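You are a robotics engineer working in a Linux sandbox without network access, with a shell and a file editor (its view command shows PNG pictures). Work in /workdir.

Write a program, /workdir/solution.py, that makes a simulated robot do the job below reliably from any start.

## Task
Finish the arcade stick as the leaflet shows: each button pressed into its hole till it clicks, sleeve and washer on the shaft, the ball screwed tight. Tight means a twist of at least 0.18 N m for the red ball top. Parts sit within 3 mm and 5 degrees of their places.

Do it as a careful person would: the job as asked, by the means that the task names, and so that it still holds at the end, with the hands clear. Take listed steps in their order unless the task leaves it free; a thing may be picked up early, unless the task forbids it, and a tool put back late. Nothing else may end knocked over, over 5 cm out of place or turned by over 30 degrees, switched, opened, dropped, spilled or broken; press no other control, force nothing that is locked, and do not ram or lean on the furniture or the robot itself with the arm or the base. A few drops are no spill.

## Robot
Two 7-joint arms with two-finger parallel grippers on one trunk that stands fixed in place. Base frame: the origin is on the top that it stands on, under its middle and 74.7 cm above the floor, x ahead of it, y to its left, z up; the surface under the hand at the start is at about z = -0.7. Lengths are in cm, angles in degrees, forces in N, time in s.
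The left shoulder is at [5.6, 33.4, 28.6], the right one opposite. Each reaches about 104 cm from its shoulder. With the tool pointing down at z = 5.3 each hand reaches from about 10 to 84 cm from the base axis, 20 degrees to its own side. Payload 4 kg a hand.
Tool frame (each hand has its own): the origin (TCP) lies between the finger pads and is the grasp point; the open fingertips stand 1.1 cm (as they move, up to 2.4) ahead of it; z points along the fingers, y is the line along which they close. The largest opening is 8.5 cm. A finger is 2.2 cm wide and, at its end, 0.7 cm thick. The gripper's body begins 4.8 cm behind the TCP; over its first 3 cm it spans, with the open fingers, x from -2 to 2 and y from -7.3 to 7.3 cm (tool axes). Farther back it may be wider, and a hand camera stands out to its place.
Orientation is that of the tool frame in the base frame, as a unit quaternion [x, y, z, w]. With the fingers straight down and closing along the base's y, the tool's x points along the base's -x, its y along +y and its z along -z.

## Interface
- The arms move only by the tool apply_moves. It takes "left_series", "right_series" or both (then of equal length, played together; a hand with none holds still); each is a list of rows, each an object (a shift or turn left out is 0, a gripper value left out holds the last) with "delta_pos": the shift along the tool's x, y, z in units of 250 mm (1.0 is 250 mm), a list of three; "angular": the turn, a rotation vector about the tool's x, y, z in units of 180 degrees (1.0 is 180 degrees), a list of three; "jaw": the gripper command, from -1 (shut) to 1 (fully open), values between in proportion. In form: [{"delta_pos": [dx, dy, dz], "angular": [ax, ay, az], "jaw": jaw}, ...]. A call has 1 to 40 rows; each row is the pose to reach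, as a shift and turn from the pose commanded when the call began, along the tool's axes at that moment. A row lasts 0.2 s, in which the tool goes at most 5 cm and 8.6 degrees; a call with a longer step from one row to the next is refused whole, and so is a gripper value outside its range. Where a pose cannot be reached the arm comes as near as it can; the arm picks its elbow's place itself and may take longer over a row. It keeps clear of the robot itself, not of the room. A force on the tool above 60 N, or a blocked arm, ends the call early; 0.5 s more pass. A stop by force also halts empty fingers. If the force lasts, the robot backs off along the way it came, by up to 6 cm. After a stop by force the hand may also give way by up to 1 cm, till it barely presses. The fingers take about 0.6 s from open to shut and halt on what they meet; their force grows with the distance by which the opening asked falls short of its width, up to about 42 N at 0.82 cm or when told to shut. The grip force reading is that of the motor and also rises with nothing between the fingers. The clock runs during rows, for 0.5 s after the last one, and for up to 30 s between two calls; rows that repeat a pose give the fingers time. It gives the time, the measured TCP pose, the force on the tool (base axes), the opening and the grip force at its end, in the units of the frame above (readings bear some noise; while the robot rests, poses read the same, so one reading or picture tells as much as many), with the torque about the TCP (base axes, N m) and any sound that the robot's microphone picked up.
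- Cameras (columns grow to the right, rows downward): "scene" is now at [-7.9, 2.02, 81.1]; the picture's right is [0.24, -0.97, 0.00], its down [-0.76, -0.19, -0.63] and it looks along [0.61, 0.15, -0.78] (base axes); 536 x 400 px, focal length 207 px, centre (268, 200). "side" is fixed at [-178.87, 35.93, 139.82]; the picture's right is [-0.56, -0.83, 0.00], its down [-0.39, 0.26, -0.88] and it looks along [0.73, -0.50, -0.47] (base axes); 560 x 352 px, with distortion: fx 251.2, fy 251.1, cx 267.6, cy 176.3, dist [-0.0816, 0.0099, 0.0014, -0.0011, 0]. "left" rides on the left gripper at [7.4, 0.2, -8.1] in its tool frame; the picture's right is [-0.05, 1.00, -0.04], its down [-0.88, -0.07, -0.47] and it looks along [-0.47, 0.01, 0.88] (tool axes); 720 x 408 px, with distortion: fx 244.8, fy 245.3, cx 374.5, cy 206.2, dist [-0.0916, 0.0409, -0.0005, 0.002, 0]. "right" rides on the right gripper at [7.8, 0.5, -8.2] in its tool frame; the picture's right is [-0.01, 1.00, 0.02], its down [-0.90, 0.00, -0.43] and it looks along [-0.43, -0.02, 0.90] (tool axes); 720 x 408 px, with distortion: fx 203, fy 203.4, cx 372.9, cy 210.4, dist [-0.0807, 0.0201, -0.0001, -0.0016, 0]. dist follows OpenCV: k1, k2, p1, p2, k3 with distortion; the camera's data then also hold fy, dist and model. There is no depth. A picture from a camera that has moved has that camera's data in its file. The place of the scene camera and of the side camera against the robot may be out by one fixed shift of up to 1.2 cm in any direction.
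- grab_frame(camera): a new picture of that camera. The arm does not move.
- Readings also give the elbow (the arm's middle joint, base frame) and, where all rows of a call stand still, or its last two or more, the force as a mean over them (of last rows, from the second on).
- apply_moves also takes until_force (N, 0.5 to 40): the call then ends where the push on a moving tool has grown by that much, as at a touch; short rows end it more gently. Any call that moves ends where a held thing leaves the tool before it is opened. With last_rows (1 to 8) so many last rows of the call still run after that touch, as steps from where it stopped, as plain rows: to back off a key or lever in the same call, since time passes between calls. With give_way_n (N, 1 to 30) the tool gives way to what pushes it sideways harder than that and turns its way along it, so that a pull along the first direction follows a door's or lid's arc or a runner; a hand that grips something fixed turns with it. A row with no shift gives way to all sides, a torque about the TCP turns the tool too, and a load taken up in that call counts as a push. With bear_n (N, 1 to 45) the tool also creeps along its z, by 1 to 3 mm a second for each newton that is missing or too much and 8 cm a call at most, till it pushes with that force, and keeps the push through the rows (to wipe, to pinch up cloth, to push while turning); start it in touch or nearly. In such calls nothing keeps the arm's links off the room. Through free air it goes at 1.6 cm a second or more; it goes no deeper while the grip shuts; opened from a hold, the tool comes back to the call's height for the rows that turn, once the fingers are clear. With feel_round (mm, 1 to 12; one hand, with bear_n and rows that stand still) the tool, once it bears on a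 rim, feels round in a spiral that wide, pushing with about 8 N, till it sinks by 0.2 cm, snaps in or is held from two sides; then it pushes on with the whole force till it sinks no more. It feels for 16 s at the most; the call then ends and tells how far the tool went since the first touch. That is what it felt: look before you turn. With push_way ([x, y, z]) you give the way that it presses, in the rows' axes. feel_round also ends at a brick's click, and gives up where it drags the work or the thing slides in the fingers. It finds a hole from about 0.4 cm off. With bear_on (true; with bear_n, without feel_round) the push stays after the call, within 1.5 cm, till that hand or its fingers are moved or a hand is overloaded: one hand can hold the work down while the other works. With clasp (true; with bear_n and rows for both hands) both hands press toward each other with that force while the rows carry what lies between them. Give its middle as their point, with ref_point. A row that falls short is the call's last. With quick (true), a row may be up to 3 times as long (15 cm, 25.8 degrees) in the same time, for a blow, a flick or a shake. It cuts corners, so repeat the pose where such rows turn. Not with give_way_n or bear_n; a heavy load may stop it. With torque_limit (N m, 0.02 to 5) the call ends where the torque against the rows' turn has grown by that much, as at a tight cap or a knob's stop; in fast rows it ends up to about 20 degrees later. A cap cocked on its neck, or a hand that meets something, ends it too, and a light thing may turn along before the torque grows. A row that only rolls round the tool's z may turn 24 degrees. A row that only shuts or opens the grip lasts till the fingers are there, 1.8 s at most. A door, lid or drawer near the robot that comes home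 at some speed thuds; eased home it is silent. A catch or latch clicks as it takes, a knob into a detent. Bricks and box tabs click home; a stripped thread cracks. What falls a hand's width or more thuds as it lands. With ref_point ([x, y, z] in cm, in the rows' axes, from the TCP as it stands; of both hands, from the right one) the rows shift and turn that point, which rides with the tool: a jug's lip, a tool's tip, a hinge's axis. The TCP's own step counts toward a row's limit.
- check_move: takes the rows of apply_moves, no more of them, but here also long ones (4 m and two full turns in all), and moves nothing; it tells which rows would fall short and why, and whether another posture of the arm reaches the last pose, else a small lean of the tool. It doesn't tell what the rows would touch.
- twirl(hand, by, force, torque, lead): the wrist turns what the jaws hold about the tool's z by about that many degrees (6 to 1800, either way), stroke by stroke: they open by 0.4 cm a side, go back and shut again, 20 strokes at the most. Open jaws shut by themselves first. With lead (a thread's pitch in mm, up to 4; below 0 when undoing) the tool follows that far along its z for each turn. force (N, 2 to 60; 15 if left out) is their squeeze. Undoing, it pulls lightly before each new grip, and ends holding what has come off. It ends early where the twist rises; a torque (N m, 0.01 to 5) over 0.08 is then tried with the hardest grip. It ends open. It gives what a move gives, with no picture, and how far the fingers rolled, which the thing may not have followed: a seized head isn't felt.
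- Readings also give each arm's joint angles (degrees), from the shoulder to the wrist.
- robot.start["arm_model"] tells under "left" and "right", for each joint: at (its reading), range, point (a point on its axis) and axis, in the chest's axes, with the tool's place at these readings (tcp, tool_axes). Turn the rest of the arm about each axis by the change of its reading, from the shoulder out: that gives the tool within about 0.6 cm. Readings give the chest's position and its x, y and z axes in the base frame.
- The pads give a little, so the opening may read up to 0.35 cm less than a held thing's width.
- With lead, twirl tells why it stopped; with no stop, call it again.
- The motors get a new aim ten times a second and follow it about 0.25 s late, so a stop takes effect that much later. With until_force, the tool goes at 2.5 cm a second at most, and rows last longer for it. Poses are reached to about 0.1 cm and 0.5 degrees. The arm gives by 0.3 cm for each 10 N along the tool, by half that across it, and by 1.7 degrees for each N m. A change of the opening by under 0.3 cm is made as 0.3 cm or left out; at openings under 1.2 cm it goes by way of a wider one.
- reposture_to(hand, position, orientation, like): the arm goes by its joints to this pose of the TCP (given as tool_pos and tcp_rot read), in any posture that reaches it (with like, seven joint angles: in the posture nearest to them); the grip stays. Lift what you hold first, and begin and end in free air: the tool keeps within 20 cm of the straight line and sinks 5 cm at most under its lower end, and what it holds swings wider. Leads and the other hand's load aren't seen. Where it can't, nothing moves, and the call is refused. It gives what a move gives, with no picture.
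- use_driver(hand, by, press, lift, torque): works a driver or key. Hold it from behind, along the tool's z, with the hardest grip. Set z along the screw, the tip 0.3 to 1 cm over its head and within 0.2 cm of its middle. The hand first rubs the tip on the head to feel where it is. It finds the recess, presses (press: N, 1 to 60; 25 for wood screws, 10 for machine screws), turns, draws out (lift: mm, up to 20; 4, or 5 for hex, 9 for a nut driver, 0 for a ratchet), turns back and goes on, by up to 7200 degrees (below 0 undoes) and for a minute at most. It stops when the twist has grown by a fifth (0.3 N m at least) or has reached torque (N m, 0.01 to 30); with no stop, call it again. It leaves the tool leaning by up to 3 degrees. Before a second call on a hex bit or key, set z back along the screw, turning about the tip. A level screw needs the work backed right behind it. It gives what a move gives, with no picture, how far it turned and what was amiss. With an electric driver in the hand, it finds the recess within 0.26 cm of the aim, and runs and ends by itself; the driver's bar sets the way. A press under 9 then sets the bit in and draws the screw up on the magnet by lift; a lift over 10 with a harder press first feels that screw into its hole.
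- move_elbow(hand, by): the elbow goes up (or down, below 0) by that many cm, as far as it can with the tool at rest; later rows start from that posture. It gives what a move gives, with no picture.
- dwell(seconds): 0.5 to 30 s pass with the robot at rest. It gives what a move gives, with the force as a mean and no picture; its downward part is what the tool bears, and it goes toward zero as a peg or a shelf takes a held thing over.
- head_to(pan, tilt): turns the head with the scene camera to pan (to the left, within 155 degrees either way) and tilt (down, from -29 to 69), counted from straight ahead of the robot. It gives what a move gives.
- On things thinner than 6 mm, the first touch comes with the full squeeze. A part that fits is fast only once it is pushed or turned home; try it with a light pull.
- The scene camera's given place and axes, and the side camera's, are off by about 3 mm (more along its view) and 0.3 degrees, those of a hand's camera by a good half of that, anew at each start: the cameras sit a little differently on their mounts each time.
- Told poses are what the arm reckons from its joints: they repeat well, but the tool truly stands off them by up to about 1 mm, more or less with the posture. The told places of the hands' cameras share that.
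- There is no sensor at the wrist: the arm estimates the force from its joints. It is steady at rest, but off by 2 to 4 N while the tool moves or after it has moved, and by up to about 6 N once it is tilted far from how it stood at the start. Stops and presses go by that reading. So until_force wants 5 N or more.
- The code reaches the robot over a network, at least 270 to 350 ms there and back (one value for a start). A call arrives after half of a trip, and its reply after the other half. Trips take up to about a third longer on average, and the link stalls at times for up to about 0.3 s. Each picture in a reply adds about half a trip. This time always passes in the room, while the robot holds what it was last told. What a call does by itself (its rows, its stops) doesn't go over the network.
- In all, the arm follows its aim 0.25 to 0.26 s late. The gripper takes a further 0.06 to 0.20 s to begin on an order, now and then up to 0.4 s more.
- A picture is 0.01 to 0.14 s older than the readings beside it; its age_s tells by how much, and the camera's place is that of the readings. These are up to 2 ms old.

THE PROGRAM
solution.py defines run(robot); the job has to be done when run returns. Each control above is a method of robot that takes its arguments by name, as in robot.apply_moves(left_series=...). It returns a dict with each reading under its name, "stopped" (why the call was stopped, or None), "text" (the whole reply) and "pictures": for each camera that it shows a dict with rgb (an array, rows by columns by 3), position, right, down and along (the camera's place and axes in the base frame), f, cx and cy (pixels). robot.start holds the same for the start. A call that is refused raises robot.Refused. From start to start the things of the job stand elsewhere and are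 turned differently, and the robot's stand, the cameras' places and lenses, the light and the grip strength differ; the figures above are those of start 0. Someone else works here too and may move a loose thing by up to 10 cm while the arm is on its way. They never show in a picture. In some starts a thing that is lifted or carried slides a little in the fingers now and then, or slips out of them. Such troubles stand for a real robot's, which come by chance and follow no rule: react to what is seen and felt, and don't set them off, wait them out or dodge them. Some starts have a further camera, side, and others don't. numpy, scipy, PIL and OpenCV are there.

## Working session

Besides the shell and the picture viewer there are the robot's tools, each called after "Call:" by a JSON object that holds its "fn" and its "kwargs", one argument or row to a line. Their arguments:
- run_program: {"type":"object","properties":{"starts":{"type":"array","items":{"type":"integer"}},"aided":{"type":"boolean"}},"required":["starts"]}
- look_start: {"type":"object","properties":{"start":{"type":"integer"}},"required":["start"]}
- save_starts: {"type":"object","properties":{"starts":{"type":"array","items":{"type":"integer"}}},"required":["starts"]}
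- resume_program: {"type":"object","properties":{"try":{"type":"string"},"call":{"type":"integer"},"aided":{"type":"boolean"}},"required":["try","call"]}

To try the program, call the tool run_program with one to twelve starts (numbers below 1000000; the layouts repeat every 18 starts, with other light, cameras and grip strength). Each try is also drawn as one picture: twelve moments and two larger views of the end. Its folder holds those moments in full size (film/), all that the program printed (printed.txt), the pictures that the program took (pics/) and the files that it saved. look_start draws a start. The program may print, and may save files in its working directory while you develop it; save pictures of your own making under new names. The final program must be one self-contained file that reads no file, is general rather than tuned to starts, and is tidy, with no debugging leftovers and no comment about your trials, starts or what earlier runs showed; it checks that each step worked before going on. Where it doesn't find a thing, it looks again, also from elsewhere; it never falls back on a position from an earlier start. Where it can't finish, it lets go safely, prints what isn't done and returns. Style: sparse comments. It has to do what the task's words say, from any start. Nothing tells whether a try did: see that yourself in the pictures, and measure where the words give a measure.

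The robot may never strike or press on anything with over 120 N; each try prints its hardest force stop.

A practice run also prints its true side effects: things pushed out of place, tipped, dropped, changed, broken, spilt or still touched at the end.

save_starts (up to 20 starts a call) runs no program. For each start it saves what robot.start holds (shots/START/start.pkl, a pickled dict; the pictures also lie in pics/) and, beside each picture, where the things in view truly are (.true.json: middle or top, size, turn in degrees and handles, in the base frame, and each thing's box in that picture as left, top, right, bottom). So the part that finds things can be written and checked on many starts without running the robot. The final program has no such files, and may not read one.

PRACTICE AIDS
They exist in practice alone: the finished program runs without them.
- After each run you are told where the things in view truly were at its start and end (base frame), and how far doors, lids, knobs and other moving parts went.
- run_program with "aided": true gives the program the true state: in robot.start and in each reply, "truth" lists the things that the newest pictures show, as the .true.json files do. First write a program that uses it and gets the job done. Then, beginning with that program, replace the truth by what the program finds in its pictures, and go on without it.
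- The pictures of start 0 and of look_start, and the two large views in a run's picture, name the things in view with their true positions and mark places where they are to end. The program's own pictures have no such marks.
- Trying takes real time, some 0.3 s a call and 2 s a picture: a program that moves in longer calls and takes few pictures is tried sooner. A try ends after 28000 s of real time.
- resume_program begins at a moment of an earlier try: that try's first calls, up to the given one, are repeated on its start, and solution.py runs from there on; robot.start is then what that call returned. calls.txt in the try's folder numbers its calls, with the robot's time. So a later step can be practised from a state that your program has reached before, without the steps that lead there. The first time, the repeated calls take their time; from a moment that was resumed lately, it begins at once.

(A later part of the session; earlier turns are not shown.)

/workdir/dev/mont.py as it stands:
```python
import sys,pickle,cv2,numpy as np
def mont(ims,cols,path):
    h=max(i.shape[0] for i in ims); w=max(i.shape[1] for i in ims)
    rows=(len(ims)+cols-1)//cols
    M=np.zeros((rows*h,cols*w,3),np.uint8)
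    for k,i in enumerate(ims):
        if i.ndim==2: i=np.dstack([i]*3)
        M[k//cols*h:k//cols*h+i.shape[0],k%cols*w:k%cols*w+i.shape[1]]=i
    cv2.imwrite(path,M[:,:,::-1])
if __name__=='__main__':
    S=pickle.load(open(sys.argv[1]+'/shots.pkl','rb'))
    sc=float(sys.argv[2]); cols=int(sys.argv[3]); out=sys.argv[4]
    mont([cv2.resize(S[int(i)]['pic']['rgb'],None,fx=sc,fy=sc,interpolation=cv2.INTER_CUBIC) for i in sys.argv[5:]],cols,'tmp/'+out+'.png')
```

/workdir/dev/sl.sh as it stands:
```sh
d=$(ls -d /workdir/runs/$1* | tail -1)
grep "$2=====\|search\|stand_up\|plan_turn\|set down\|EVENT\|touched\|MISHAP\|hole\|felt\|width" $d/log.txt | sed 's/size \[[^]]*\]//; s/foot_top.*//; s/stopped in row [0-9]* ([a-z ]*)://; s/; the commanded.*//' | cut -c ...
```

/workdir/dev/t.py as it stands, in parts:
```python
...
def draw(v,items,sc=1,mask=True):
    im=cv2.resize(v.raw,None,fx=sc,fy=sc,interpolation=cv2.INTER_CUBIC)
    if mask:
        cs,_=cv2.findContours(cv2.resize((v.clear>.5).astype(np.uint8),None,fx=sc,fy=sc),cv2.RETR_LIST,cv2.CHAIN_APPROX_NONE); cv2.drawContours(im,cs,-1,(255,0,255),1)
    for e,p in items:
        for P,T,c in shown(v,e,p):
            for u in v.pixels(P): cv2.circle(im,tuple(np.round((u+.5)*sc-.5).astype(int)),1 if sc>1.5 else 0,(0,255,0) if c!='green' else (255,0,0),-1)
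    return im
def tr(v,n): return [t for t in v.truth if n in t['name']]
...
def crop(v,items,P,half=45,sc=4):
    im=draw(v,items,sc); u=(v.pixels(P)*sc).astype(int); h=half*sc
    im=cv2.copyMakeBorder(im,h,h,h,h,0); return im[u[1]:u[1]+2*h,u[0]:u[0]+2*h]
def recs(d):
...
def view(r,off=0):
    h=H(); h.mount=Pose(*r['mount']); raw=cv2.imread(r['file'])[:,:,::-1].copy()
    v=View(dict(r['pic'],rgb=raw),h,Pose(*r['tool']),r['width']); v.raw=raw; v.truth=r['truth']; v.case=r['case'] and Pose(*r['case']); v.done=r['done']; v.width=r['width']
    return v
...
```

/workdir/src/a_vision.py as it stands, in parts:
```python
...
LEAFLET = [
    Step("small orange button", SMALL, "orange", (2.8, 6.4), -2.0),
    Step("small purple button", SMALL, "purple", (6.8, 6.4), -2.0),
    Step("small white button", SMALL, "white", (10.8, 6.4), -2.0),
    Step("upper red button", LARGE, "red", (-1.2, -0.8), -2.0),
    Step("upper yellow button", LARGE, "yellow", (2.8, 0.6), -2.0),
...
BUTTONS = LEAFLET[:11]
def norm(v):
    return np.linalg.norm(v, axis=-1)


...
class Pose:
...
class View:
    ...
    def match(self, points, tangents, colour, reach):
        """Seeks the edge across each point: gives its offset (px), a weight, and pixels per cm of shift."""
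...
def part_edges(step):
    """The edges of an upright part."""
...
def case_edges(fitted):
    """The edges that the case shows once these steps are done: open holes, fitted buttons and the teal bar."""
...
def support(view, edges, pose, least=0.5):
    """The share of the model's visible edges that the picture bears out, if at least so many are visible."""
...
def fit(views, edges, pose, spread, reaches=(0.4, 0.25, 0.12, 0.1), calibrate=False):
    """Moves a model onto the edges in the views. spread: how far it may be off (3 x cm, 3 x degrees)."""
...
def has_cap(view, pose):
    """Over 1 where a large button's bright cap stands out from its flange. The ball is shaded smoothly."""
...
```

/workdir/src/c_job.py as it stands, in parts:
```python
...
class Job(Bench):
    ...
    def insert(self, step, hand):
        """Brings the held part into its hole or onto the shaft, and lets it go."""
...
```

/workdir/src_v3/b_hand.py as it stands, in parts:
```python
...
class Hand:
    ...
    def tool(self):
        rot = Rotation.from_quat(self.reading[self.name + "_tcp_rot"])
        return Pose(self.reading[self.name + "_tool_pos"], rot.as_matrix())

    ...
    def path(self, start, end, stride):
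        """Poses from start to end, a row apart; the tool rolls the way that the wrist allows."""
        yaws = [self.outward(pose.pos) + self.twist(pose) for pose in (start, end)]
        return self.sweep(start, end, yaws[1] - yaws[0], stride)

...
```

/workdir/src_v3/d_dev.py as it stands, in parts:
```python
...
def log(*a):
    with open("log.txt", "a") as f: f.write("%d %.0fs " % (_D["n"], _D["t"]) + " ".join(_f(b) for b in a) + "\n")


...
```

Call:
{"fn": "run_program", "kwargs": {
  "starts": [10,32,19,35,38,39,42,44],
  "aided": true
}}

```text
start 10: the program ran to its end; ended at 964 s after 394 calls; force stops 0; side effects: none; picture: runs/021_start10/film.png
truly, at the start (base frame, cm): arcade stick case middle [56.0, -4.2, 3.4], turned -123.0 degrees; dust washer middle [77.1, -29.6, 0.5], turned 136.0 degrees; large red button middle [45.2, 22.1, 1.2], turned -150.0 degrees; large yellow button middle [26.2, 12.3, 1.2], turned 142.0 degrees; large green button middle [33.8, 18.8, 1.2], turned -44.0 degrees; large blue button middle [37.0, 10.5, 1.2], turned 40.0 degrees; large white button middle [30.9, 14.3, 1.2], turned 176.0 degrees; large red button middle [32.1, 6.8, 1.2], turned -1.0 degrees; large yellow button middle [40.5, 27.1, 1.2], turned 36.0 degrees; large green button middle [37.5, 15.9, 1.2], turned -175.0 degrees; small orange button middle [67.4, -27.9, 1.2], turned 164.0 degrees; small purple button middle [77.5, -16.9, 1.2], turned -142.0 degrees; small white button middle [72.3, -23.4, 1.2], turned -23.0 degrees; red ball top middle [80.8, -24.3, 1.2], turned 161.0 degrees; button tray middle [34.9, 15.9, -0.4], turned 140.0 degrees
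truly, at the end (base frame, cm): arcade stick case middle [57.2, -13.0, 3.4], turned -131.0 degrees; shaft sleeve middle [61.9, -4.9, 5.2], turned 149.0 degrees; dust washer middle [61.9, -4.9, 3.7], turned 173.0 degrees; large red button middle [57.4, -11.6, 3.2], turned 122.0 degrees; large yellow button middle [55.8, -15.5, 3.2], turned -164.0 degrees; large green button middle [46.9, -18.3, 3.2], turned -5.0 degrees; large blue button middle [50.1, -21.2, 3.2], turned -78.0 degrees; large white button middle [54.1, -8.7, 3.2], turned -142.0 degrees; large red button middle [52.6, -12.7, 3.2], turned -31.0 degrees; large yellow button middle [49.9, -15.7, 3.2], turned -103.0 degrees; large green button middle [53.2, -18.5, 3.2], turned 106.0 degrees; small orange button middle [60.2, -19.3, 3.2], turned -155.0 degrees; small purple button middle [57.6, -22.3, 3.2], turned -156.0 degrees; small white button middle [54.9, -25.4, 3.2], turned 24.0 degrees; red ball top middle [61.9, -4.9, 8.6], turned 152.0 degrees; arcade stick leaflet middle [29.0, -26.2, 12.3], turned 134.0 degrees
done 14 sim 964 real 1246 cpu 40 MB 187

start 32: the program ran to its end; ended at 948 s after 395 calls; force stops 0; side effects: none; picture: runs/021_start32/film.png
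truly, at the start (base frame, cm): arcade stick case middle [50.3, -6.1, 3.6], turned -45.0 degrees; shaft sleeve middle [66.5, -31.2, 1.3], turned 33.0 degrees; dust washer middle [73.4, -27.1, 0.6], turned -57.0 degrees; large red button middle [29.4, 16.4, 1.3], turned 45.0 degrees; large yellow button middle [35.5, 18.9, 1.3], turned -173.0 degrees; large green button middle [24.5, 10.9, 1.3], turned 167.0 degrees; large blue button middle [47.4, 23.2, 0.8], turned 120.0 degrees; large white button middle [33.9, 7.1, 1.3], turned -19.0 degrees; large red button middle [37.3, 11.3, 1.3], turned -10.0 degrees; large yellow button middle [28.3, 4.1, 1.3], turned -9.0 degrees; large green button middle [40.7, 20.6, 1.3], turned 37.0 degrees; small orange button middle [60.3, -26.2, 1.3], turned 3.0 degrees; small purple button middle [74.0, -18.7, 1.3], turned 80.0 degrees; small white button middle [69.0, -18.3, 1.3], turned 6.0 degrees; red ball top middle [78.0, -23.8, 1.3], turned 115.0 degrees; arcade stick leaflet middle [30.9, -23.9, 12.4], turned 130.0 degrees
truly, at the end (base frame, cm): arcade stick case middle [50.2, -6.1, 3.6], turned -45.0 degrees; shaft sleeve middle [42.5, -0.8, 5.3], turned 99.0 degrees; dust washer middle [42.5, -0.8, 3.8], turned -15.0 degrees; large red button middle [49.5, -10.7, 3.3], turned 102.0 degrees; large yellow button middle [52.4, -13.5, 3.3], turned 164.0 degrees; large green button middle [54.7, -16.8, 3.3], turned 167.0 degrees; large blue button middle [57.8, -13.8, 3.3], turned 36.0 degrees; large white button middle [45.7, -8.8, 3.3], turned -76.0 degrees; large red button middle [48.8, -5.8, 3.3], turned 38.0 degrees; large yellow button middle [52.6, -7.6, 3.3], turned 54.0 degrees; large green button middle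 [55.4, -10.5, 3.3], turned 1.0 degrees; small orange button middle [56.8, -3.6, 3.3], turned 84.0 degrees; small purple button middle [59.6, -6.4, 3.3], turned 58.0 degrees; small white button middle [62.4, -9.3, 3.3], turned -43.0 degrees; red ball top middle [42.5, -0.8, 8.7], turned 142.0 degrees
The ball top: it is not seen at its place.
done 14 sim 948 real 1289 cpu 41 MB 186

start 19: the program ran to its end; ended at 916 s after 391 calls; force stops 0; side effects: none; picture: runs/021_start19/film.png
truly, at the start (base frame, cm): arcade stick case middle [50.6, -8.2, 4.3], turned 133.0 degrees; shaft sleeve middle [70.6, -34.6, 2.1], turned -138.0 degrees; dust washer middle [76.2, -26.3, 1.4], turned -53.0 degrees; large red button middle [36.1, 14.6, 2.1], turned 167.0 degrees; large yellow button middle [27.5, 15.5, 2.1], turned -151.0 degrees; large green button middle [31.8, 11.5, 2.1], turned -113.0 degrees; large blue button middle [48.1, 23.2, 1.6], turned -124.0 degrees; large white button middle [30.7, 3.8, 2.1], turned 120.0 degrees; large red button middle [25.6, 8.6, 2.1], turned 61.0 degrees; large yellow button middle [48.5, 15.6, 1.6], turned -69.0 degrees; large green button middle [34.3, 19.2, 2.1], turned -142.0 degrees; small orange button middle [77.0, -14.6, 2.1], turned 139.0 degrees; small purple button middle [67.4, -26.6, 2.1], turned 130.0 degrees; small white button middle [72.0, -22.5, 2.1], turned -75.0 degrees; red ball top middle [79.1, -19.9, 2.1], turned -60.0 degrees; arcade stick leaflet middle [30.6, -26.6, 13.2], turned 128.0 degrees
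truly, at the end (base frame, cm): arcade stick case middle [44.9, -8.8, 4.3], turned 133.0 degrees; shaft sleeve middle [52.6, -14.3, 6.1], turned -100.0 degrees; dust washer middle [52.6, -14.2, 4.6], turned -33.0 degrees; large red button middle [45.7, -4.3, 4.1], turned -157.0 degrees; large yellow button middle [42.9, -1.4, 4.1], turned 162.0 degrees; large green button middle [39.8, -4.3, 4.1], turned -148.0 degrees; large blue button middle [37.5, -1.0, 4.1], turned 144.0 degrees; large white button middle [49.5, -6.2, 4.1], turned -178.0 degrees; large red button middle [46.3, -9.2, 4.1], turned 67.0 degrees; large yellow button middle [42.6, -7.2, 4.1], turned -81.0 degrees; large green button middle [40.6, 1.9, 4.1], turned 151.0 degrees; small orange button middle [38.4, -11.2, 4.1], turned 105.0 degrees; small purple button middle [35.6, -8.3, 4.1], turned 109.0 degrees; small white button middle [32.9, -5.4, 4.1], turned -91.0 degrees; red ball top middle [52.6, -14.3, 9.4], turned -66.0 degrees; arcade stick leaflet middle [30.6, -26.6, 13.2], turned 128.0 degrees
done 14 sim 916 real 1182 cpu 40 MB 188

start 35: the program ran to its end; ended at 902 s after 383 calls; force stops 0; side effects: none; picture: runs/021_start35/film.png
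truly, at the start (base frame, cm): arcade stick case middle [45.0, -0.9, 4.0], turned 135.0 degrees; shaft sleeve middle [61.4, -27.8, 1.8], turned 91.0 degrees; dust washer middle [67.7, -23.5, 1.1], turned -38.0 degrees; large red button middle [26.7, 19.9, 1.8], turned -126.0 degrees; large yellow button middle [25.6, 12.5, 1.8], turned 179.0 degrees; large green button middle [15.1, 12.3, 1.8], turned 145.0 degrees; large blue button middle [40.5, 25.4, 1.3], turned -74.0 degrees; large white button middle [31.4, 18.3, 1.8], turned 34.0 degrees; large red button middle [20.8, 8.6, 1.8], turned -140.0 degrees; large yellow button middle [28.9, 24.2, 1.8], turned 95.0 degrees; large green button middle [21.3, 18.0, 1.8], turned -32.0 degrees; small orange button middle [67.5, -10.8, 1.8], turned -172.0 degrees; small purple button middle [57.8, -23.6, 1.8], turned 138.0 degrees; small white button middle [60.9, -21.1, 1.8], turned 1.0 degrees; red ball top middle [70.2, -18.6, 1.8], turned 150.0 degrees; arcade stick leaflet middle [23.3, -18.9, 12.9], turned 141.0 degrees
truly, at the end (base frame, cm): arcade stick case middle [45.0, -1.0, 4.0], turned 135.0 degrees; shaft sleeve middle [52.8, -6.3, 5.8], turned 133.0 degrees; dust washer middle [52.7, -6.2, 4.3], turned -50.0 degrees; large red button middle [45.7, 3.6, 3.8], turned 176.0 degrees; large yellow button middle [42.6, 0.6, 3.8], turned 115.0 degrees; large green button middle [39.8, 3.4, 3.8], turned 123.0 degrees; large blue button middle [37.4, 6.7, 3.8], turned -169.0 degrees; large white button middle [49.5, 1.7, 3.8], turned 77.0 degrees; large red button middle [46.4, -1.3, 3.8], turned -172.0 degrees; large yellow button middle [42.8, 6.5, 3.8], turned 34.0 degrees; large green button middle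 [40.5, 9.7, 3.8], turned -81.0 degrees; small orange button middle [38.5, -3.5, 3.8], turned -150.0 degrees; small purple button middle [35.7, -0.6, 3.8], turned -126.0 degrees; small white button middle [32.8, 2.2, 3.8], turned 92.0 degrees; red ball top middle [52.7, -6.3, 9.2], turned 149.0 degrees; teal t-shirt middle [72.8, -52.5, 4.0], its own corners (two of the hem, then the upper outer ends) [[78.7, -45.2, -0.1], [73.4, -54.5, -0.2], [69.1, -37.7, 0.8], [81.8, -51.7, -0.3]], the middle of its top edge [62.8, -58.2, 0.1], 12% lying open
done 14 sim 902 real 1161 cpu 41 MB 187

start 38: the program ran to its end; ended at 941 s after 395 calls; force stops 0; side effects: none; picture: runs/021_start38/film.png
truly, at the start (base frame, cm): arcade stick case middle [56.9, -10.5, 4.0], turned 132.0 degrees; shaft sleeve middle [64.2, -41.0, 1.8], turned 44.0 degrees; dust washer middle [72.1, -37.1, 1.0], turned 88.0 degrees; large red button middle [31.6, 11.1, 1.7], turned 113.0 degrees; large yellow button middle [30.2, 2.6, 1.7], turned 93.0 degrees; large green button middle [26.1, 5.6, 1.7], turned -89.0 degrees; large blue button middle [42.4, 20.2, 1.7], turned -12.0 degrees; large white button middle [41.7, 7.9, 1.7], turned 61.0 degrees; large red button middle [35.5, 4.9, 1.7], turned 98.0 degrees; large yellow button middle [35.3, 16.4, 1.7], turned -136.0 degrees; large green button middle [45.3, 11.3, 1.7], turned -83.0 degrees; small orange button middle [74.7, -28.1, 1.7], turned -155.0 degrees; small purple button middle [67.4, -32.8, 1.7], turned -106.0 degrees; small white button middle [63.7, -34.2, 1.7], turned 40.0 degrees; red ball top middle [77.1, -33.6, 1.7], turned 139.0 degrees; button tray middle [35.8, 9.7, 0.1], turned 123.0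 degrees
truly, at the end (base frame, cm): arcade stick case middle [56.9, -10.6, 4.0], turned 132.0 degrees; shaft sleeve middle [64.3, -16.2, 5.8], turned 29.0 degrees; dust washer middle [64.3, -16.3, 4.2], turned 127.0 degrees; large red button middle [57.8, -6.0, 3.8], turned 160.0 degrees; large yellow button middle [54.6, -8.9, 3.8], turned 105.0 degrees; large green button middle [52.9, 0.4, 3.8], turned -75.0 degrees; large blue button middle [49.7, -2.5, 3.8], turned -81.0 degrees; large white button middle [61.5, -8.1, 3.8], turned -18.0 degrees; large red button middle [58.3, -10.9, 3.8], turned 92.0 degrees; large yellow button middle [55.1, -3.0, 3.8], turned 154.0 degrees; large green button middle [51.9, -5.9, 3.8], turned -133.0 degrees; small orange button middle [50.3, -12.7, 3.8], turned -127.0 degrees; small purple button middle [47.6, -9.7, 3.8], turned -116.0 degrees; small white button middle [44.9, -6.8, 3.8], turned 23.0 degrees; red ball top middle [64.4, -16.2, 9.1], turned 124.0 degrees; arcade stick leaflet middle [28.4, -28.5, 12.8], turned 129.0 degrees
done 14 sim 941 real 1250 cpu 41 MB 188

start 39: the program ran to its end; ended at 981 s after 407 calls; force stops 0; side effects: none; picture: runs/021_start39/film.png
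truly, at the start (base frame, cm): arcade stick case middle [50.6, -4.0, 3.4], turned 41.0 degrees; shaft sleeve middle [57.1, -32.5, 1.2], turned 130.0 degrees; dust washer middle [65.4, -26.4, 0.5], turned 116.0 degrees; large red button middle [22.6, 11.2, 1.2], turned 174.0 degrees; large yellow button middle [39.7, 24.4, 1.2], turned 83.0 degrees; large green button middle [27.1, 17.4, 1.2], turned 3.0 degrees; large blue button middle [34.8, 16.9, 1.2], turned 164.0 degrees; large white button middle [30.1, 22.3, 1.2], turned 14.0 degrees; large red button middle [26.7, 3.9, 1.2], turned 83.0 degrees; large yellow button middle [48.9, 19.1, 0.7], turned 47.0 degrees; large green button middle [30.1, 12.5, 1.2], turned -10.0 degrees; small orange button middle [54.8, -23.1, 1.2], turned 1.0 degrees; small purple button middle [64.7, -15.1, 1.2], turned 128.0 degrees; small white button middle [61.7, -20.3, 1.2], turned -46.0 degrees; red ball top middle [69.9, -20.4, 1.2], turned -4.0 degrees; arcade stick leaflet middle [24.7, -22.5, 12.3], turned 123.0 degrees
truly, at the end (base frame, cm): arcade stick case middle [50.6, -4.0, 3.4], turned 41.0 degrees; shaft sleeve middle [44.8, -11.4, 5.2], turned 154.0 degrees; dust washer middle [44.8, -11.5, 3.7], turned 164.0 degrees; large red button middle [55.1, -5.0, 3.2], turned 145.0 degrees; large yellow button middle [52.3, -1.8, 3.2], turned -63.0 degrees; large green button middle [61.6, -0.2, 3.2], turned -87.0 degrees; large blue button middle [58.7, 3.0, 3.2], turned -159.0 degrees; large white button middle [53.0, -8.7, 3.2], turned -142.0 degrees; large red button middle [50.2, -5.4, 3.2], turned 83.0 degrees; large yellow button middle [58.1, -2.4, 3.2], turned 72.0 degrees; large green button middle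 [55.3, 0.8, 3.2], turned 51.0 degrees; small orange button middle [48.5, 2.6, 3.2], turned 98.0 degrees; small purple button middle [51.5, 5.2, 3.2], turned -138.0 degrees; small white button middle [54.6, 7.9, 3.2], turned -15.0 degrees; red ball top middle [44.8, -11.4, 8.6], turned -16.0 degrees; teal t-shirt middle [71.9, -57.1, 3.4], its own corners (two of the hem, then the upper outer ends) [[78.5, -50.4, -0.7], [72.3, -59.1, -0.8], [69.6, -42.1, 0.2], [81.0, -57.1, -0.9]], the middle of its top edge [61.5, -61.9, -0.5], 12% lying open
done 14 sim 981 real 1251 cpu 50 MB 185

start 42: the program ran to its end; ended at 882 s after 381 calls; force stops 0; side effects: none; picture: runs/021_start42/film.png
truly, at the start (base frame, cm): arcade stick case middle [55.5, -9.1, 4.2], turned -133.0 degrees; shaft sleeve middle [68.1, -37.1, 2.0], turned 132.0 degrees; dust washer middle [72.8, -34.8, 1.2], turned -72.0 degrees; large red button middle [41.1, 17.6, 2.0], turned -178.0 degrees; large yellow button middle [35.1, 16.1, 2.0], turned -137.0 degrees; large green button middle [50.3, 18.6, 2.0], turned 81.0 degrees; large blue button middle [44.0, 13.8, 2.0], turned 128.0 degrees; large white button middle [29.9, 9.5, 2.0], turned -72.0 degrees; large red button middle [27.6, 16.4, 2.0], turned -35.0 degrees; large yellow button middle [43.6, 22.4, 2.0], turned 113.0 degrees; large green button middle [35.3, 9.2, 2.0], turned 14.0 degrees; small orange button middle [63.5, -33.4, 2.0], turned 64.0 degrees; small purple button middle [69.1, -30.7, 2.0], turned -14.0 degrees; small white button middle [76.2, -23.5, 2.0], turned 141.0 degrees; red ball top middle [79.4, -32.3, 2.0], turned -8.0 degrees; arcade stick leaflet middle [29.9, -24.8, 13.1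], turned 131.0 degrees
truly, at the end (base frame, cm): arcade stick case middle [55.5, -9.1, 4.2], turned -133.0 degrees; shaft sleeve middle [60.4, -1.1, 6.0], turned 136.0 degrees; dust washer middle [60.5, -1.1, 4.4], turned -25.0 degrees; large red button middle [55.8, -7.7, 4.0], turned -147.0 degrees; large yellow button middle [54.1, -11.6, 4.0], turned 174.0 degrees; large green button middle [51.4, -14.5, 4.0], turned 37.0 degrees; large blue button middle [48.2, -17.1, 4.0], turned 170.0 degrees; large white button middle [52.6, -4.8, 4.0], turned -79.0 degrees; large red button middle [50.9, -8.7, 4.0], turned -133.0 degrees; large yellow button middle [48.2, -11.6, 4.0], turned 75.0 degrees; large green button middle [45.1, -14.2, 4.0], turned 88.0 degrees; small orange button middle [58.3, -15.5, 4.0], turned 80.0 degrees; small purple button middle [55.6, -18.5, 4.0], turned 4.0 degrees; small white button middle [52.9, -21.4, 4.0], turned 148.0 degrees; red ball top middle [60.4, -1.1, 9.3], turned 60.0 degrees; teal t-shirt middle [74.7, -61.7, 4.2], its own corners (two of the hem, then the upper outer ends) [[81.6, -55.3, 0.1], [75.1, -63.8, -0.1], [73.1, -46.6, 1.0], [83.8, -62.2, -0.1]], the middle of its top edge [64.1, -66.0, 0.3], 12% lying open
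done 14 sim 881 real 1159 cpu 39 MB 186

start 44: the program ran to its end; ended at 885 s after 380 calls; force stops 0; side effects: none; picture: runs/021_start44/film.png
truly, at the start (base frame, cm): arcade stick case middle [56.1, 3.6, 3.5], turned 140.0 degrees; shaft sleeve middle [71.7, -26.6, 1.3], turned -98.0 degrees; dust washer middle [76.7, -23.4, 0.5], turned -39.0 degrees; large red button middle [36.2, 23.9, 1.3], turned -18.0 degrees; large yellow button middle [33.3, 6.2, 1.3], turned 78.0 degrees; large green button middle [38.6, 18.5, 1.3], turned -151.0 degrees; large blue button middle [30.2, 20.8, 1.3], turned -29.0 degrees; large white button middle [37.5, 12.5, 1.3], turned 126.0 degrees; large red button middle [21.8, 5.4, 1.3], turned 56.0 degrees; large yellow button middle [29.5, 2.9, 1.3], turned -147.0 degrees; large green button middle [27.6, 12.9, 1.3], turned 36.0 degrees; small orange button middle [72.4, -19.5, 1.3], turned 10.0 degrees; small purple button middle [66.6, -22.9, 1.3], turned 78.0 degrees; small white button middle [77.6, -10.8, 1.3], turned -104.0 degrees; red ball top middle [81.8, -20.5, 1.3], turned 164.0 degrees; button tray middle [31.3, 13.4, -0.4], turned 143.0 degrees
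truly, at the end (base frame, cm): arcade stick case middle [56.1, 3.5, 3.5], turned 140.0 degrees; shaft sleeve middle [64.3, -1.0, 5.3], turned -73.0 degrees; dust washer middle [64.3, -1.0, 3.7], turned -45.0 degrees; large red button middle [57.6, 3.4, 3.3], turned -95.0 degrees; large yellow button middle [53.4, 10.8, 3.3], turned 89.0 degrees; large green button middle [50.6, 7.5, 3.3], turned -160.0 degrees; large blue button middle [47.9, 10.5, 3.3], turned -41.0 degrees; large white button middle [60.3, 6.6, 3.3], turned -176.0 degrees; large red button middle [56.4, 8.2, 3.3], turned -155.0 degrees; large yellow button middle [53.6, 4.9, 3.3], turned -171.0 degrees; large green button middle [50.7, 13.8, 3.3], turned -9.0 degrees; small orange button middle [49.8, 0.5, 3.3], turned 39.0 degrees; small purple button middle [46.8, 3.1, 3.3], turned 61.0 degrees; small white button middle [43.8, 5.7, 3.3], turned -144.0 degrees; red ball top middle [64.3, -1.1, 8.6], turned -157.0 degrees; arcade stick leaflet middle [32.8, -25.7, 12.4], turned 131.0 degrees
done 14 sim 885 real 1158 cpu 40 MB 186
```

```bash
cd /workdir && sed -n '/===== ball/,$p' runs/021_start32/log.txt | sed 's/size.*//' | cut -c1-170; for s in 10 19 35 38 39 42 44; do echo "== $s"; grep -h "search\|stand_up\|plan_turn\|set down\|EVENT\|touched\|MISHAP\|width\|seek_case" runs/021_start$s/log.txt | sed 's/size.*//' | cut -c1-170; done
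```

```text
353 673s ===== ball top
353 673s candidates [[1.13 [77.85 -23.91 -0.38]]]
353 673s plan right 0.81 twist 0.00 z [0.17 0.02 -0.98] gap 9.00 9.00 strain 0.06
356 678s above [[0.96 [77.82 -23.96 -0.46]]]
356 678s plan right 1.48 twist -25.05 z [0.17 -0.05 -0.98] gap 9.00 0.38 strain 0.09
358 680s near [77.87 -23.89 -0.24] [0.06 0.07 0.23] [0.89 0.79] TRUTH-est [0.13 0.09 -0.11] 
358 680s has_cap [0.49 0.36]
358 680s hole 0.01 [-0.36 -0.82 0.45]
358 680s rivals 0.84 []
362 686s held [-0.26 0.00 2.72] slide 0.00 0.85 0.85 TRUTH-est [0.13 0.15 -0.08] 
366 696s held [-0.26 0.00 2.72] slide 0.00 0.60 0.60 TRUTH-est [0.04 0.11 -0.05] 
366 696s track_case [-0.00 -0.00 0.00] -0.05 0.77
368 700s feel 4.17
369 718s felt [0.01 0.07 3.96] None
369 718s inserted 3.96 0.36 [-6.60 -4.00 9.40]
371 719s held [-0.26 0.00 2.72] slide 0.00 0.71 0.71 TRUTH-est [0.04 0.21 -0.17] 
371 719s track_case [0.36 -0.35 0.00] -0.44 0.56
373 722s feel 4.20
374 733s felt [-0.43 0.52 4.15] stopped in row 5 (right hand): it sank and bears again, or is held from two sides; the commanded pose is now the measured one
374 733s inserted 4.15 0.54 [-4.70 -5.50 -1.60]
378 741s in_place 0.35 [-0.01 0.01 2.05] red TRUTH-est [-0.48 0.60 0.61] 
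378 741s MISHAP it is not seen at its place
380 746s seek_case [50.15 -6.22 3.64] 0.86
380 746s plan right 0.00 twist 0.00 z [0.00 0.00 -1.00] gap 6.40 9.00 strain 0.00
382 749s track_case [0.05 -0.10 0.00] 0.01 0.79
383 749s in_place 0.88 [-0.05 0.05 0.57] red TRUTH-est [0.02 0.20 0.61] 
388 807s twirl 720.00 [-0.03 0.15 0.00] None 
389 867s twirl 1440.00 [-0.02 0.21 -0.08] None 
390 936s twirl 2078.00 [-0.05 0.19 -0.04] the twist at the wrist rose to the torque asked for 
392 938s in_place 0.78 [0.01 0.07 0.18] red TRUTH-est [0.02 0.20 0.01] 
== 10
9 21s seek_case [45.56 -13.72 3.18] 0.26
9 21s seek_case [45.57 -13.74 3.14] 0.26
9 21s seek_case [44.88 -13.13 4.11] 0.14
9 21s seek_case [56.02 -4.28 3.11] 0.73
46 120s seek_case [57.19 -12.95 3.55] 0.95
== 19
9 25s seek_case [51.04 -7.99 4.47] 0.95
28 76s seek_case [45.26 -8.87 4.47] 0.93
== 35
9 25s seek_case [45.17 -0.68 4.05] 0.98
== 38
9 24s seek_case [56.80 -10.65 3.83] 0.83
== 39
9 24s seek_case [50.44 -4.36 3.45] 0.80
147 308s search []
== 42
9 22s seek_case [55.76 -9.03 3.91] 0.92
== 44
9 21s seek_case [55.97 3.43 3.54] 0.99
```

```bash
cd /workdir && sed -n '364,380p' runs/021_start32/moves.txt | cut -c1-220; for s in 10 19 35 38 39 42 44; do grep -h -A1 " feel " runs/021_start$s/log.txt | cut -c1-90 | tr '\n' ' '; echo; done;  for d in runs/017*; do grep -h -A1 " feel " $d/log.txt | cut -c1-90 | tr '\n' ' '; echo; done; sed -n '/===== upper red/,/===== upper green/p' runs/021_start39/log.txt | sed 's/size.*//' | cut -c1-170
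```

```text
377 750s feel 4.07 378 758s felt [0.01 0.02 4.06] stopped in row 5 (right hand): it sank and bears again, or  
374 704s feel 4.00 375 710s felt [-0.01 -0.07 3.96] stopped in row 5 (right hand): it sank and bears again, o 
366 687s feel 4.01 367 696s felt [0.01 -0.08 3.96] stopped in row 5 (right hand): it sank and bears again, or 
378 727s feel 4.01 379 735s felt [-0.03 -0.10 3.97] stopped in row 5 (right hand): it sank and bears again, o 
390 769s feel 4.00 391 776s felt [0.01 0.07 3.99] stopped in row 5 (right hand): it sank and bears again, or  
364 672s feel 4.01 365 678s felt [0.05 0.08 4.00] stopped in row 5 (right hand): it sank and bears again, or  
363 669s feel 4.31 364 676s felt [0.16 0.03 4.28] stopped in row 5 (right hand): it sank and bears again, or  
371 724s feel 3.97 372 732s felt [0.03 0.02 3.96] stopped in row 5 (right hand): it sank and bears again, or  
381 772s feel 3.87 382 778s felt [-0.13 -0.10 3.86] stopped in row 5 (right hand): it sank and bears again, o 
366 706s feel 4.06 367 714s felt [0.02 -0.02 4.04] stopped in row 5 (right hand): it sank and bears again, or 
373 730s feel 4.00 374 737s felt [0.03 0.03 3.96] stopped in row 5 (right hand): it sank and bears again, or  
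399 774s feel 4.11 400 783s felt [0.04 -0.05 4.09] stopped in row 5 (right hand): it sank and bears again, or 
362 698s feel 3.98 363 709s felt [-0.03 -0.08 3.90] stopped in row 5 (right hand): it sank and bears again, o 
361 731s feel 4.15 362 738s felt [-0.09 -0.04 4.11] stopped in row 5 (right hand): it sank and bears again, o 

366 754s feel 4.08 367 762s felt [0.07 0.03 3.99] stopped in row 5 (right hand): it sank and bears again, or  
374 722s feel 4.01 375 734s felt [-0.01 0.01 3.98] stopped in row 5 (right hand): it sank and bears again, or 
139 298s ===== upper red button
139 298s candidates [[0.69 [69.98 -20.34 -0.86]] [0.66 [26.73 3.97 -0.55]] [0.64 [22.49 11.08 -0.41]]]
139 298s plan right 0.00 twist 0.00 z [0.00 0.00 -1.00] gap 3.10 9.00 strain 0.00
142 302s above []
147 308s search []
147 308s plan left 0.00 twist 0.00 z [0.00 0.00 -1.00] gap 3.53 9.00 strain 0.00
150 323s above [[0.42 [26.75 4.02 -0.47]]]
150 323s plan left 0.43 twist 15.00 z [0.00 0.00 -1.00] gap 3.74 0.46 strain 0.00
152 326s near [26.75 4.02 -0.47] [-0.00 -0.00 -0.00] [0.76 0.73] TRUTH-est [-0.05 -0.12 0.02] 
152 326s has_cap [0.92 1.15]
152 326s rivals 0.75 [[0.37 83.07]]
156 332s held [-0.04 0.00 3.19] slide 0.00 0.62 0.62 TRUTH-est [0.04 -0.05 0.01] 
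160 340s held [-0.04 0.00 3.19] slide 0.00 0.63 0.63 TRUTH-est [-0.01 -0.01 0.07] 
160 340s track_case [-0.06 0.07 0.00] -0.28 0.81
162 345s inserted -0.62 -0.09 [-0.90 -0.30 0.80]
165 348s in_place 0.81 [0.00 0.01 0.10] red TRUTH-est [0.02 -0.02 0.13] 
168 354s press 0.15 [-0.70 0.00 2.30]
169 356s press 0.14 [-4.70 3.00 19.80]
170 358s pressed 0.00 [-6.70 6.20 32.80] True
171 360s ===== upper yellow button
171 360s candidates [[0.84 [39.84 24.38 -0.43]] [0.81 [48.93 19.00 -0.90]]]
171 360s plan left 0.14 twist 0.00 z [0.00 0.00 -1.00] gap 3.54 9.00 strain 0.00
174 363s above [[0.76 [39.81 24.43 -0.33]]]
174 363s plan left 0.48 twist 60.00 z [0.00 0.00 -1.00] gap 4.39 0.59 strain 0.00
176 368s near [39.77 24.46 -0.41] [-0.04 0.03 -0.08] [0.74 0.75] TRUTH-est [-0.07 -0.06 -0.04] 
176 368s rivals 0.74 [[0.35 82.24]]
180 374s held [-0.02 -0.00 3.19] slide 0.00 0.61 0.61 TRUTH-est [-0.02 -0.01 -0.01] 
184 383s held [-0.02 -0.00 3.19] slide 0.00 0.31 0.31 TRUTH-est [0.09 0.08 0.01] 
184 383s track_case [0.02 -0.01 -0.00] -0.11 0.72
186 388s inserted -0.62 -0.09 [-2.70 0.30 1.00]
189 391s in_place 0.87 [0.02 -0.01 0.20] yellow TRUTH-est [-0.03 -0.07 0.13] 
192 397s press 0.14 [-1.30 -0.90 3.20]
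193 399s press 0.12 [-5.50 3.00 20.10]
194 402s press 0.09 [-7.50 4.30 31.90]
195 404s pressed -0.01 [-10.40 7.00 44.20] True
196 405s ===== upper green button
```

```bash
cd /workdir && awk '$1>=364 && $1<=378' runs/021_start32/moves.txt | cut -c1-200; sed -n '/===== ball/,$p' runs/021_start44/log.txt | sed 's/size.*//' | cut -c1-150 | sed -n '6,18p'; cat > tmp/s.py <<'E'
import sys; sys.path.insert(0,'/workdir/dev')
from t import *
ims=[]
R=recs('/workdir/runs/021_start39')
for n in (150,152,142):
    v=view(R[n]); t=min([t for t in v.truth if 'red' in t['name']],key=lambda t:norm(t['centre']-v.tool.pos)); ims.append(crop(v,[],np.array(t['centre']),50,4))
R=recs('/workdir/runs/021_start32')
v=view(R[371]); b=draw(v,[(case_edges(BUTTONS),v.case)],1200/720)
cv2.imwrite('/workdir/tmp/a.png',np.vstack([np.hstack(ims),b])[:,:,::-1])
print(tr(v,'case'),tr(view(R[366]),'case'))
E
python3 tmp/s.py
```

```text
364 693.40 r apply 23 [49.32 -4.50 11.19] yaw 42 F [1.30 -0.20 1.30] w 3.48 [20 36 -18 98 15 38 -3]    
365 695.80 r apply 8 [42.50 -1.15 12.32] yaw 42 F [0.20 -1.80 2.10] w 3.48 [28 31 -17 104 15 36 -13]    
367 697.40 r apply 1 [42.44 -1.33 12.00] yaw 41 F [-0.10 -1.40 2.20] w 3.48 [29 31 -16 105 15 35 -14]    
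368 700.30 r apply 11 [42.41 -1.17 10.53] yaw 41 F [1.30 0.80 -0.40] w 3.48 [29 33 -16 106 16 33 -14] {'until_force': 7} stopped in row 10 (right hand): the force on the tool changed by as much as was
369 717.70 r apply 5 [42.41 -1.13 10.32] yaw 39 F [-6.60 -4.00 9.40] w 3.45 [32 33 -13 105 16 33 -17] {'bear_n': 8, 'feel_round': 3, 'push_way': [-0.17130405229803486, 5.9974810579546144e-05, 0.985218
370 718.70 r apply 1 [42.80 -1.45 11.64] yaw 42 F [3.60 -2.80 -14.60] w 3.45 [28 32 -16 105 15 35 -12]    
372 720.40 r apply 1 [42.75 -1.36 11.53] yaw 41 F [1.00 -1.70 -12.50] w 3.45 [29 32 -16 105 15 34 -12]    
373 722.50 r apply 8 [42.44 -0.98 10.56] yaw 41 F [-1.90 0.90 -6.80] w 3.45 [30 32 -15 106 15 32 -14] {'until_force': 7} stopped in row 7 (right hand): the force on the tool changed by as much as was 
374 733.00 r apply 5 [42.32 -1.09 10.50] yaw 42 F [-4.70 -5.50 -1.60] w 3.45 [30 32 -14 108 16 29 -14] {'bear_n': 8, 'feel_round': 3, 'push_way': [-0.17717803285932957, 0.0017776391392547303, 0.984177
375 736.80 r apply 15 [42.35 -0.71 10.49] yaw -48 F [-4.50 -6.40 2.00] w 3.45 [61 38 19 94 0 49 -93]    
376 739.10 r apply 2 [42.35 -0.71 10.51] yaw -48 F [-0.20 -0.60 1.40] w 4.08 [61 38 19 94 0 49 -93]    
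377 740.90 r apply 5 [42.48 -0.56 15.84] yaw -48 F [0.50 0.20 1.60] w 4.08 [62 34 20 91 0 57 -93]    
353 650s near [81.81 -20.51 -0.34] [0.02 0.06 0.21] [0.95 0.91] TRUTH-est [-0.01 0.01 -0.01] 
353 650s has_cap [0.59 0.63]
353 650s hole 0.00 [0.74 0.54 -0.40]
353 650s rivals 0.93 []
357 656s held [-0.81 -0.00 2.74] slide 0.00 0.88 0.88 TRUTH-est [-0.01 0.00 -0.04] 
361 664s held [-0.81 -0.00 2.74] slide 0.00 0.47 0.47 TRUTH-est [-0.23 -0.07 -0.30] 
361 664s track_case [-0.01 -0.03 -0.00] 0.04 0.83
363 669s feel 4.31
364 676s felt [0.16 0.03 4.28] stopped in row 5 (right hand): it sank and bears again, or is held from two sides; the commanded pose is now the measur
364 676s inserted 4.28 0.67 [0.90 -1.60 1.40]
368 684s in_place 0.94 [-0.04 -0.01 0.34] red TRUTH-est [-0.09 -0.10 0.54] 
373 753s twirl 720.00 [-0.04 -0.07 -0.18] None 
374 814s twirl 1440.00 [-0.05 -0.07 -0.25] None 
[{'name': 'arcade stick case', 'centre': [50.5, -6.3, 4.3], 'size': [30.0, 19.0, 8.8], 'yaw': -46.0, 'tilt': 3, 'foot_top_z': [-0.9, 9.4]}] [{'name': 'arcade stick case', 'centre': [50.3, -6.1, 3.6], 'size': [30.0, 19.0, 8.8], 'yaw': -45.0, 'tilt': 0, 'foot_top_z': [-0.8, 8.0]}]
```

View /workdir/tmp/a.png

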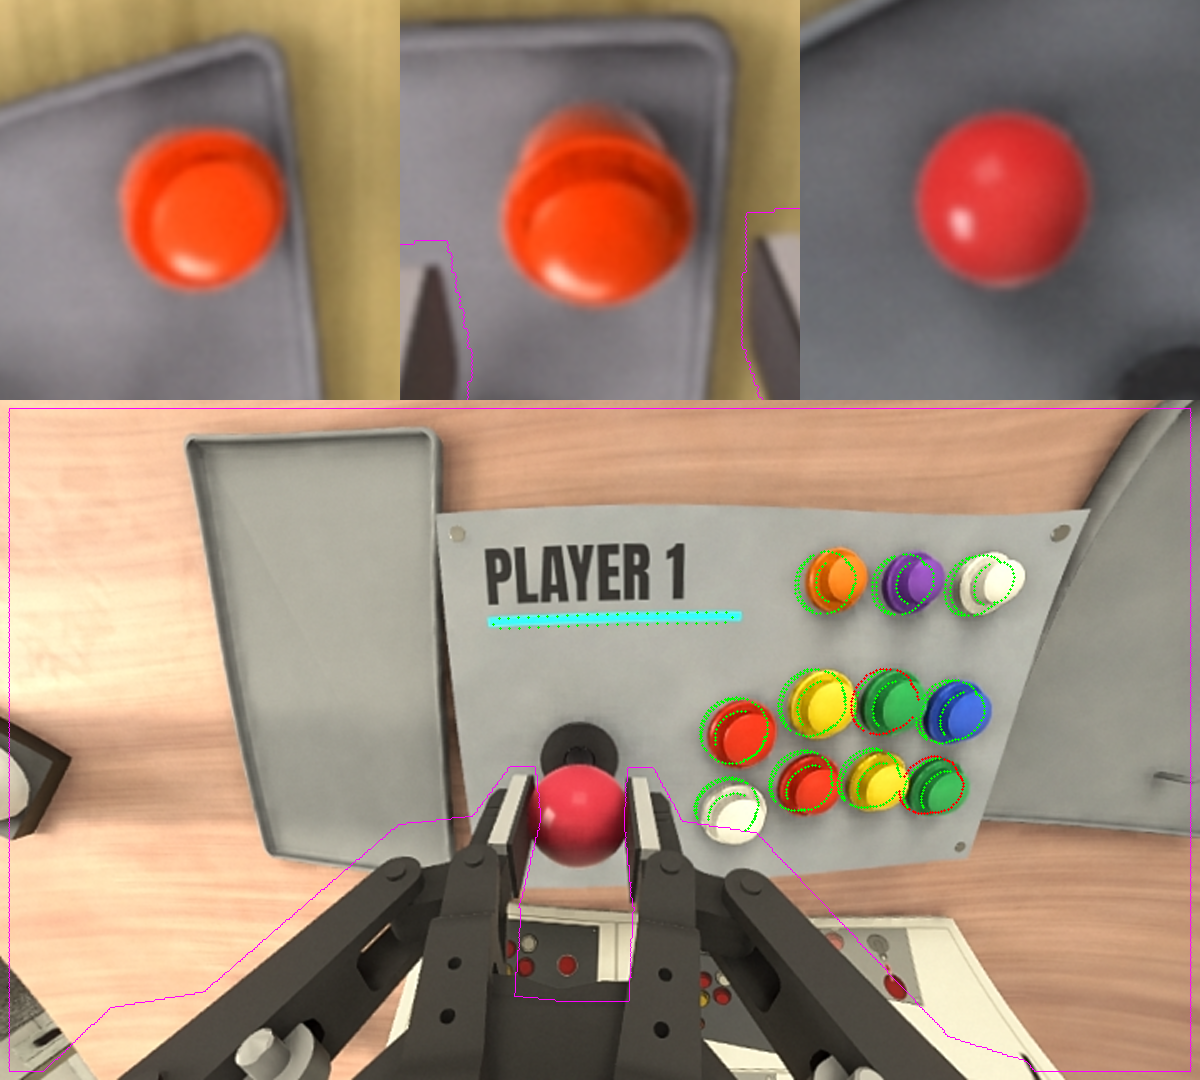

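```bash
cd /workdir && cat > tmp/sl.py <<'E'
import sys,re; sys.path.insert(0,'/workdir/dev')
from t import *
for d in sorted(sum([glob.glob('/workdir/runs/%s*'%a) for a in sys.argv[1:]],[])):
    R=recs(d); first=None
    for l in open(d+'/log.txt'):
        if '=====' in l: name=l.split('===== ')[1].strip(); first=None
        if ' near ' in l: first=None
        m=re.match(r'(\d+) \d+s held \[(.*?)\] slide (\S+) (\S+) (\S+) TRUTH-est \[(.*?)\].*tilt (\S+)',l)
        if not m: continue
        n=int(m[1]); rot=R[n]['tool'][1]; e=np.array(m[6].split(),float)@rot+np.array(m[2].split(),float)
        if first is None: first=e; continue
        dd=e-first
        if norm(dd)>.2 or float(m[3])>.15 or float(m[7])>3: print(d[-11:],n,'%-20s'%name,'tool',dd,'down',-rot[2],'est',m[3],m[4],m[5],'tilt',m[7])
E
python3 tmp/sl.py 015 017 021
```

```text
017_start22 64 small orange button  tool [ 0.03  0.05 -0.05] down [-0.17  0.    0.99] est 0.20 0.33 0.67 tilt 0
017_start22 88 small purple button  tool [ 0.03 -0.01  0.  ] down [0. 0. 1.] est 0.20 0.41 0.69 tilt 0
017_start22 262 lower red button     tool [ 0.01 -0.1  -0.05] down [-0.01  0.    1.  ] est 0.00 0.44 0.44 tilt 4
017_start23 100 small purple button  tool [-0.17  0.02  0.11] down [-0.  0.  1.] est 0.00 0.54 0.54 tilt 0
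017_start23 268 lower red button     tool [-0.01  0.    0.24] down [0.01 0.   1.  ] est 0.15 0.49 0.76 tilt 0
017_start23 272 lower red button     tool [-0.05  0.01  0.22] down [0.01 0.   1.  ] est 0.00 0.80 0.80 tilt 0
017_start23 320 lower green button   tool [-0.11 -0.05  0.39] down [-0.32  0.    0.95] est 0.00 0.55 0.55 tilt 3
017_start27 64 small orange button  tool [ 0.04 -0.01  0.06] down [-0.  0.  1.] est 0.20 0.34 0.60 tilt 0
017_start29 64 small orange button  tool [-0.11  0.02  0.01] down [-0.18 -0.    0.98] est 0.50 0.26 0.52 tilt 0
017_start31 64 small orange button  tool [-0.05 -0.03  0.28] down [0.   0.01 1.  ] est 0.00 0.50 0.50 tilt 0
017_start31 359 ball top             tool [-0.09  0.16  0.16] down [-0.  0.  1.] est 0.00 0.60 0.60 tilt 3
017_start33 183 upper green button   tool [0.   0.02 0.4 ] down [0.   0.01 1.  ] est 0.40 0.24 0.56 tilt 0
017_start34 206 upper blue button    tool [-0.04 -0.09  0.45] down [0. 0. 1.] est 0.55 0.29 0.66 tilt 0
021_start10 98 small purple button  tool [-0.03  0.04  0.02] down [-0.18  0.01  0.98] est 0.20 0.41 0.67 tilt 0
021_start19 73 small orange button  tool [-0.09 -0.04  0.18] down [-0.31 -0.    0.95] est 0.00 0.57 0.57 tilt 0
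021_start19 169 upper yellow button  tool [-0.07 -0.07  0.47] down [ 0. -0.  1.] est 0.40 0.33 0.77 tilt 0
021_start19 217 upper blue button    tool [-0.03 -0.01  0.5 ] down [ 0. -0.  1.] est 0.40 0.31 0.71 tilt 0
021_start32 208 upper blue button    tool [-0.04  0.09  0.03] down [-0.17  0.    0.98] est 0.35 0.27 0.55 tilt 0
021_start39 306 lower yellow button  tool [-0.05 -0.04 -0.07] down [-0.01  0.01  1.  ] est 0.30 0.18 0.50 tilt 0
021_start44 343 washer               tool [-0.06  0.02  0.05] down [-0.17  0.    0.99] est 0.20 0.42 0.77 tilt 1
021_start44 361 ball top             tool [-0.32 -0.06  0.13] down [-0.44 -0.01  0.9 ] est 0.00 0.47 0.47 tilt 3
```

```bash
cd /workdir && cat > tmp/hc2.py <<'E'
import sys,re; sys.path.insert(0,'/workdir/dev')
from t import *
import a_vision
T0=a_vision.tone
def capv(v,p,f):
    a_vision.tone=lambda rgb,c: f(rgb)
    r=has_cap(v,p); a_vision.tone=T0; return r
lum=lambda rgb:1.5*np.log(rgb.sum(-1)+90)
for d in sorted(sum([glob.glob('/workdir/runs/%s*'%a) for a in sys.argv[1:]],[])):
    R=recs(d); out=[]
    for l in open(d+'/log.txt'):
        if '=====' in l: name=l.split('===== ')[1].strip()
        if ' above ' in l: a=int(l.split()[0])
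        if ' near ' in l: n=int(l.split()[0]); pos=np.array(l.split('[')[1].split(']')[0].split(),float)
        if 'has_cap' in l:
            vs=[view(R[a]),view(R[n])]; sc=[]
            for st in (LEAFLET[3],LEAFLET[13]):
                q=fit(vs,part_edges(st),Pose(pos),(.5,.5,.2,0,0,0)); sc.append(sum(support(v,part_edges(st),q) for v in vs))
            out.append('%s %5.2f cap %4.1f lum %4.1f'%(name[:4],sc[0]-sc[1],np.mean([has_cap(v,Pose(pos)) for v in vs]),np.mean([capv(v,Pose(pos),lum) for v in vs])))
    print(d[-11:],' | '.join(out))
E
python3 tmp/hc2.py 015 017 021
```

```text
/015_start0 uppe  0.32 cap  4.2 lum  4.7 | lowe  0.29 cap  4.0 lum  4.1 | ball -0.03 cap  0.6 lum  0.8
015_start19 uppe  0.24 cap  4.0 lum  4.6 | lowe  0.18 cap  3.7 lum  4.0 | ball -0.06 cap  0.6 lum  0.8
017_start22 uppe  0.31 cap  3.9 lum  5.7 | lowe  0.07 cap  2.2 lum  2.9 | ball -0.51 cap  0.6 lum  1.2
017_start23 uppe  0.27 cap  2.9 lum  5.1 | lowe  0.23 cap  2.2 lum  4.7 | ball -0.20 cap  0.6 lum  0.9
017_start27 uppe  0.06 cap  2.9 lum  4.4 | lowe -0.02 cap  3.0 lum  3.9 | ball -0.26 cap -0.3 lum -0.3
017_start28 uppe  0.23 cap  1.9 lum  3.4 | lowe  0.25 cap  2.0 lum  3.2 | ball -0.31 cap  0.3 lum  0.4
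017_start29 uppe  0.32 cap  2.4 lum  4.3 | lowe  0.13 cap  1.4 lum  4.3 | lowe  0.07 cap  1.2 lum  4.2 | lowe  0.20 cap  1.4 lum  3.9 | ball -0.17 cap -0.0 lum  0.4
017_start30 uppe  0.27 cap  3.8 lum  5.6 | lowe  0.21 cap  4.3 lum  5.2 | ball -0.13 cap  0.5 lum  0.8
017_start31 uppe  0.13 cap  3.9 lum  4.1 | lowe  0.33 cap  3.7 lum  4.1 | ball -0.77 cap  0.2 lum  0.2
017_start32 
017_start33 uppe  0.21 cap  3.7 lum  4.8 | lowe  0.15 cap  1.8 lum  2.6 | ball -0.14 cap -0.1 lum  0.0
017_start34 uppe  0.36 cap  3.4 lum  4.2 | lowe  0.32 cap  3.5 lum  4.4 | ball -0.59 cap -0.1 lum -0.0
021_start10 uppe  0.32 cap  3.7 lum  4.6 | lowe  0.31 cap  3.5 lum  4.8 | ball -0.08 cap  0.8 lum  1.2
021_start19 uppe  0.23 cap  4.1 lum  5.1 | lowe  0.30 cap  4.2 lum  4.8 | ball -0.14 cap  0.6 lum  0.8
021_start32 uppe  0.22 cap  2.7 lum  3.3 | lowe  0.25 cap  3.2 lum  3.7 | ball -0.20 cap  0.4 lum  0.5
021_start35 uppe  0.21 cap  3.9 lum  4.9 | lowe  0.15 cap  3.6 lum  4.5 | ball -0.46 cap  0.2 lum  0.5
021_start38 uppe  0.15 cap  3.4 lum  4.3 | lowe  0.17 cap  3.3 lum  4.0 | ball -0.31 cap  0.1 lum  0.5
021_start39 uppe  0.07 cap  1.0 lum  3.5 | lowe  0.25 cap  1.5 lum  3.1 | ball -0.55 cap  0.1 lum  0.5
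021_start42 uppe  0.10 cap  2.9 lum  3.5 | lowe  0.29 cap  3.0 lum  4.1 | ball -0.13 cap  0.3 lum  0.5
021_start44 uppe  0.29 cap  4.2 lum  5.8 | lowe  0.18 cap  3.9 lum  5.7 | ball -0.06 cap  0.6 lum  0.6
```

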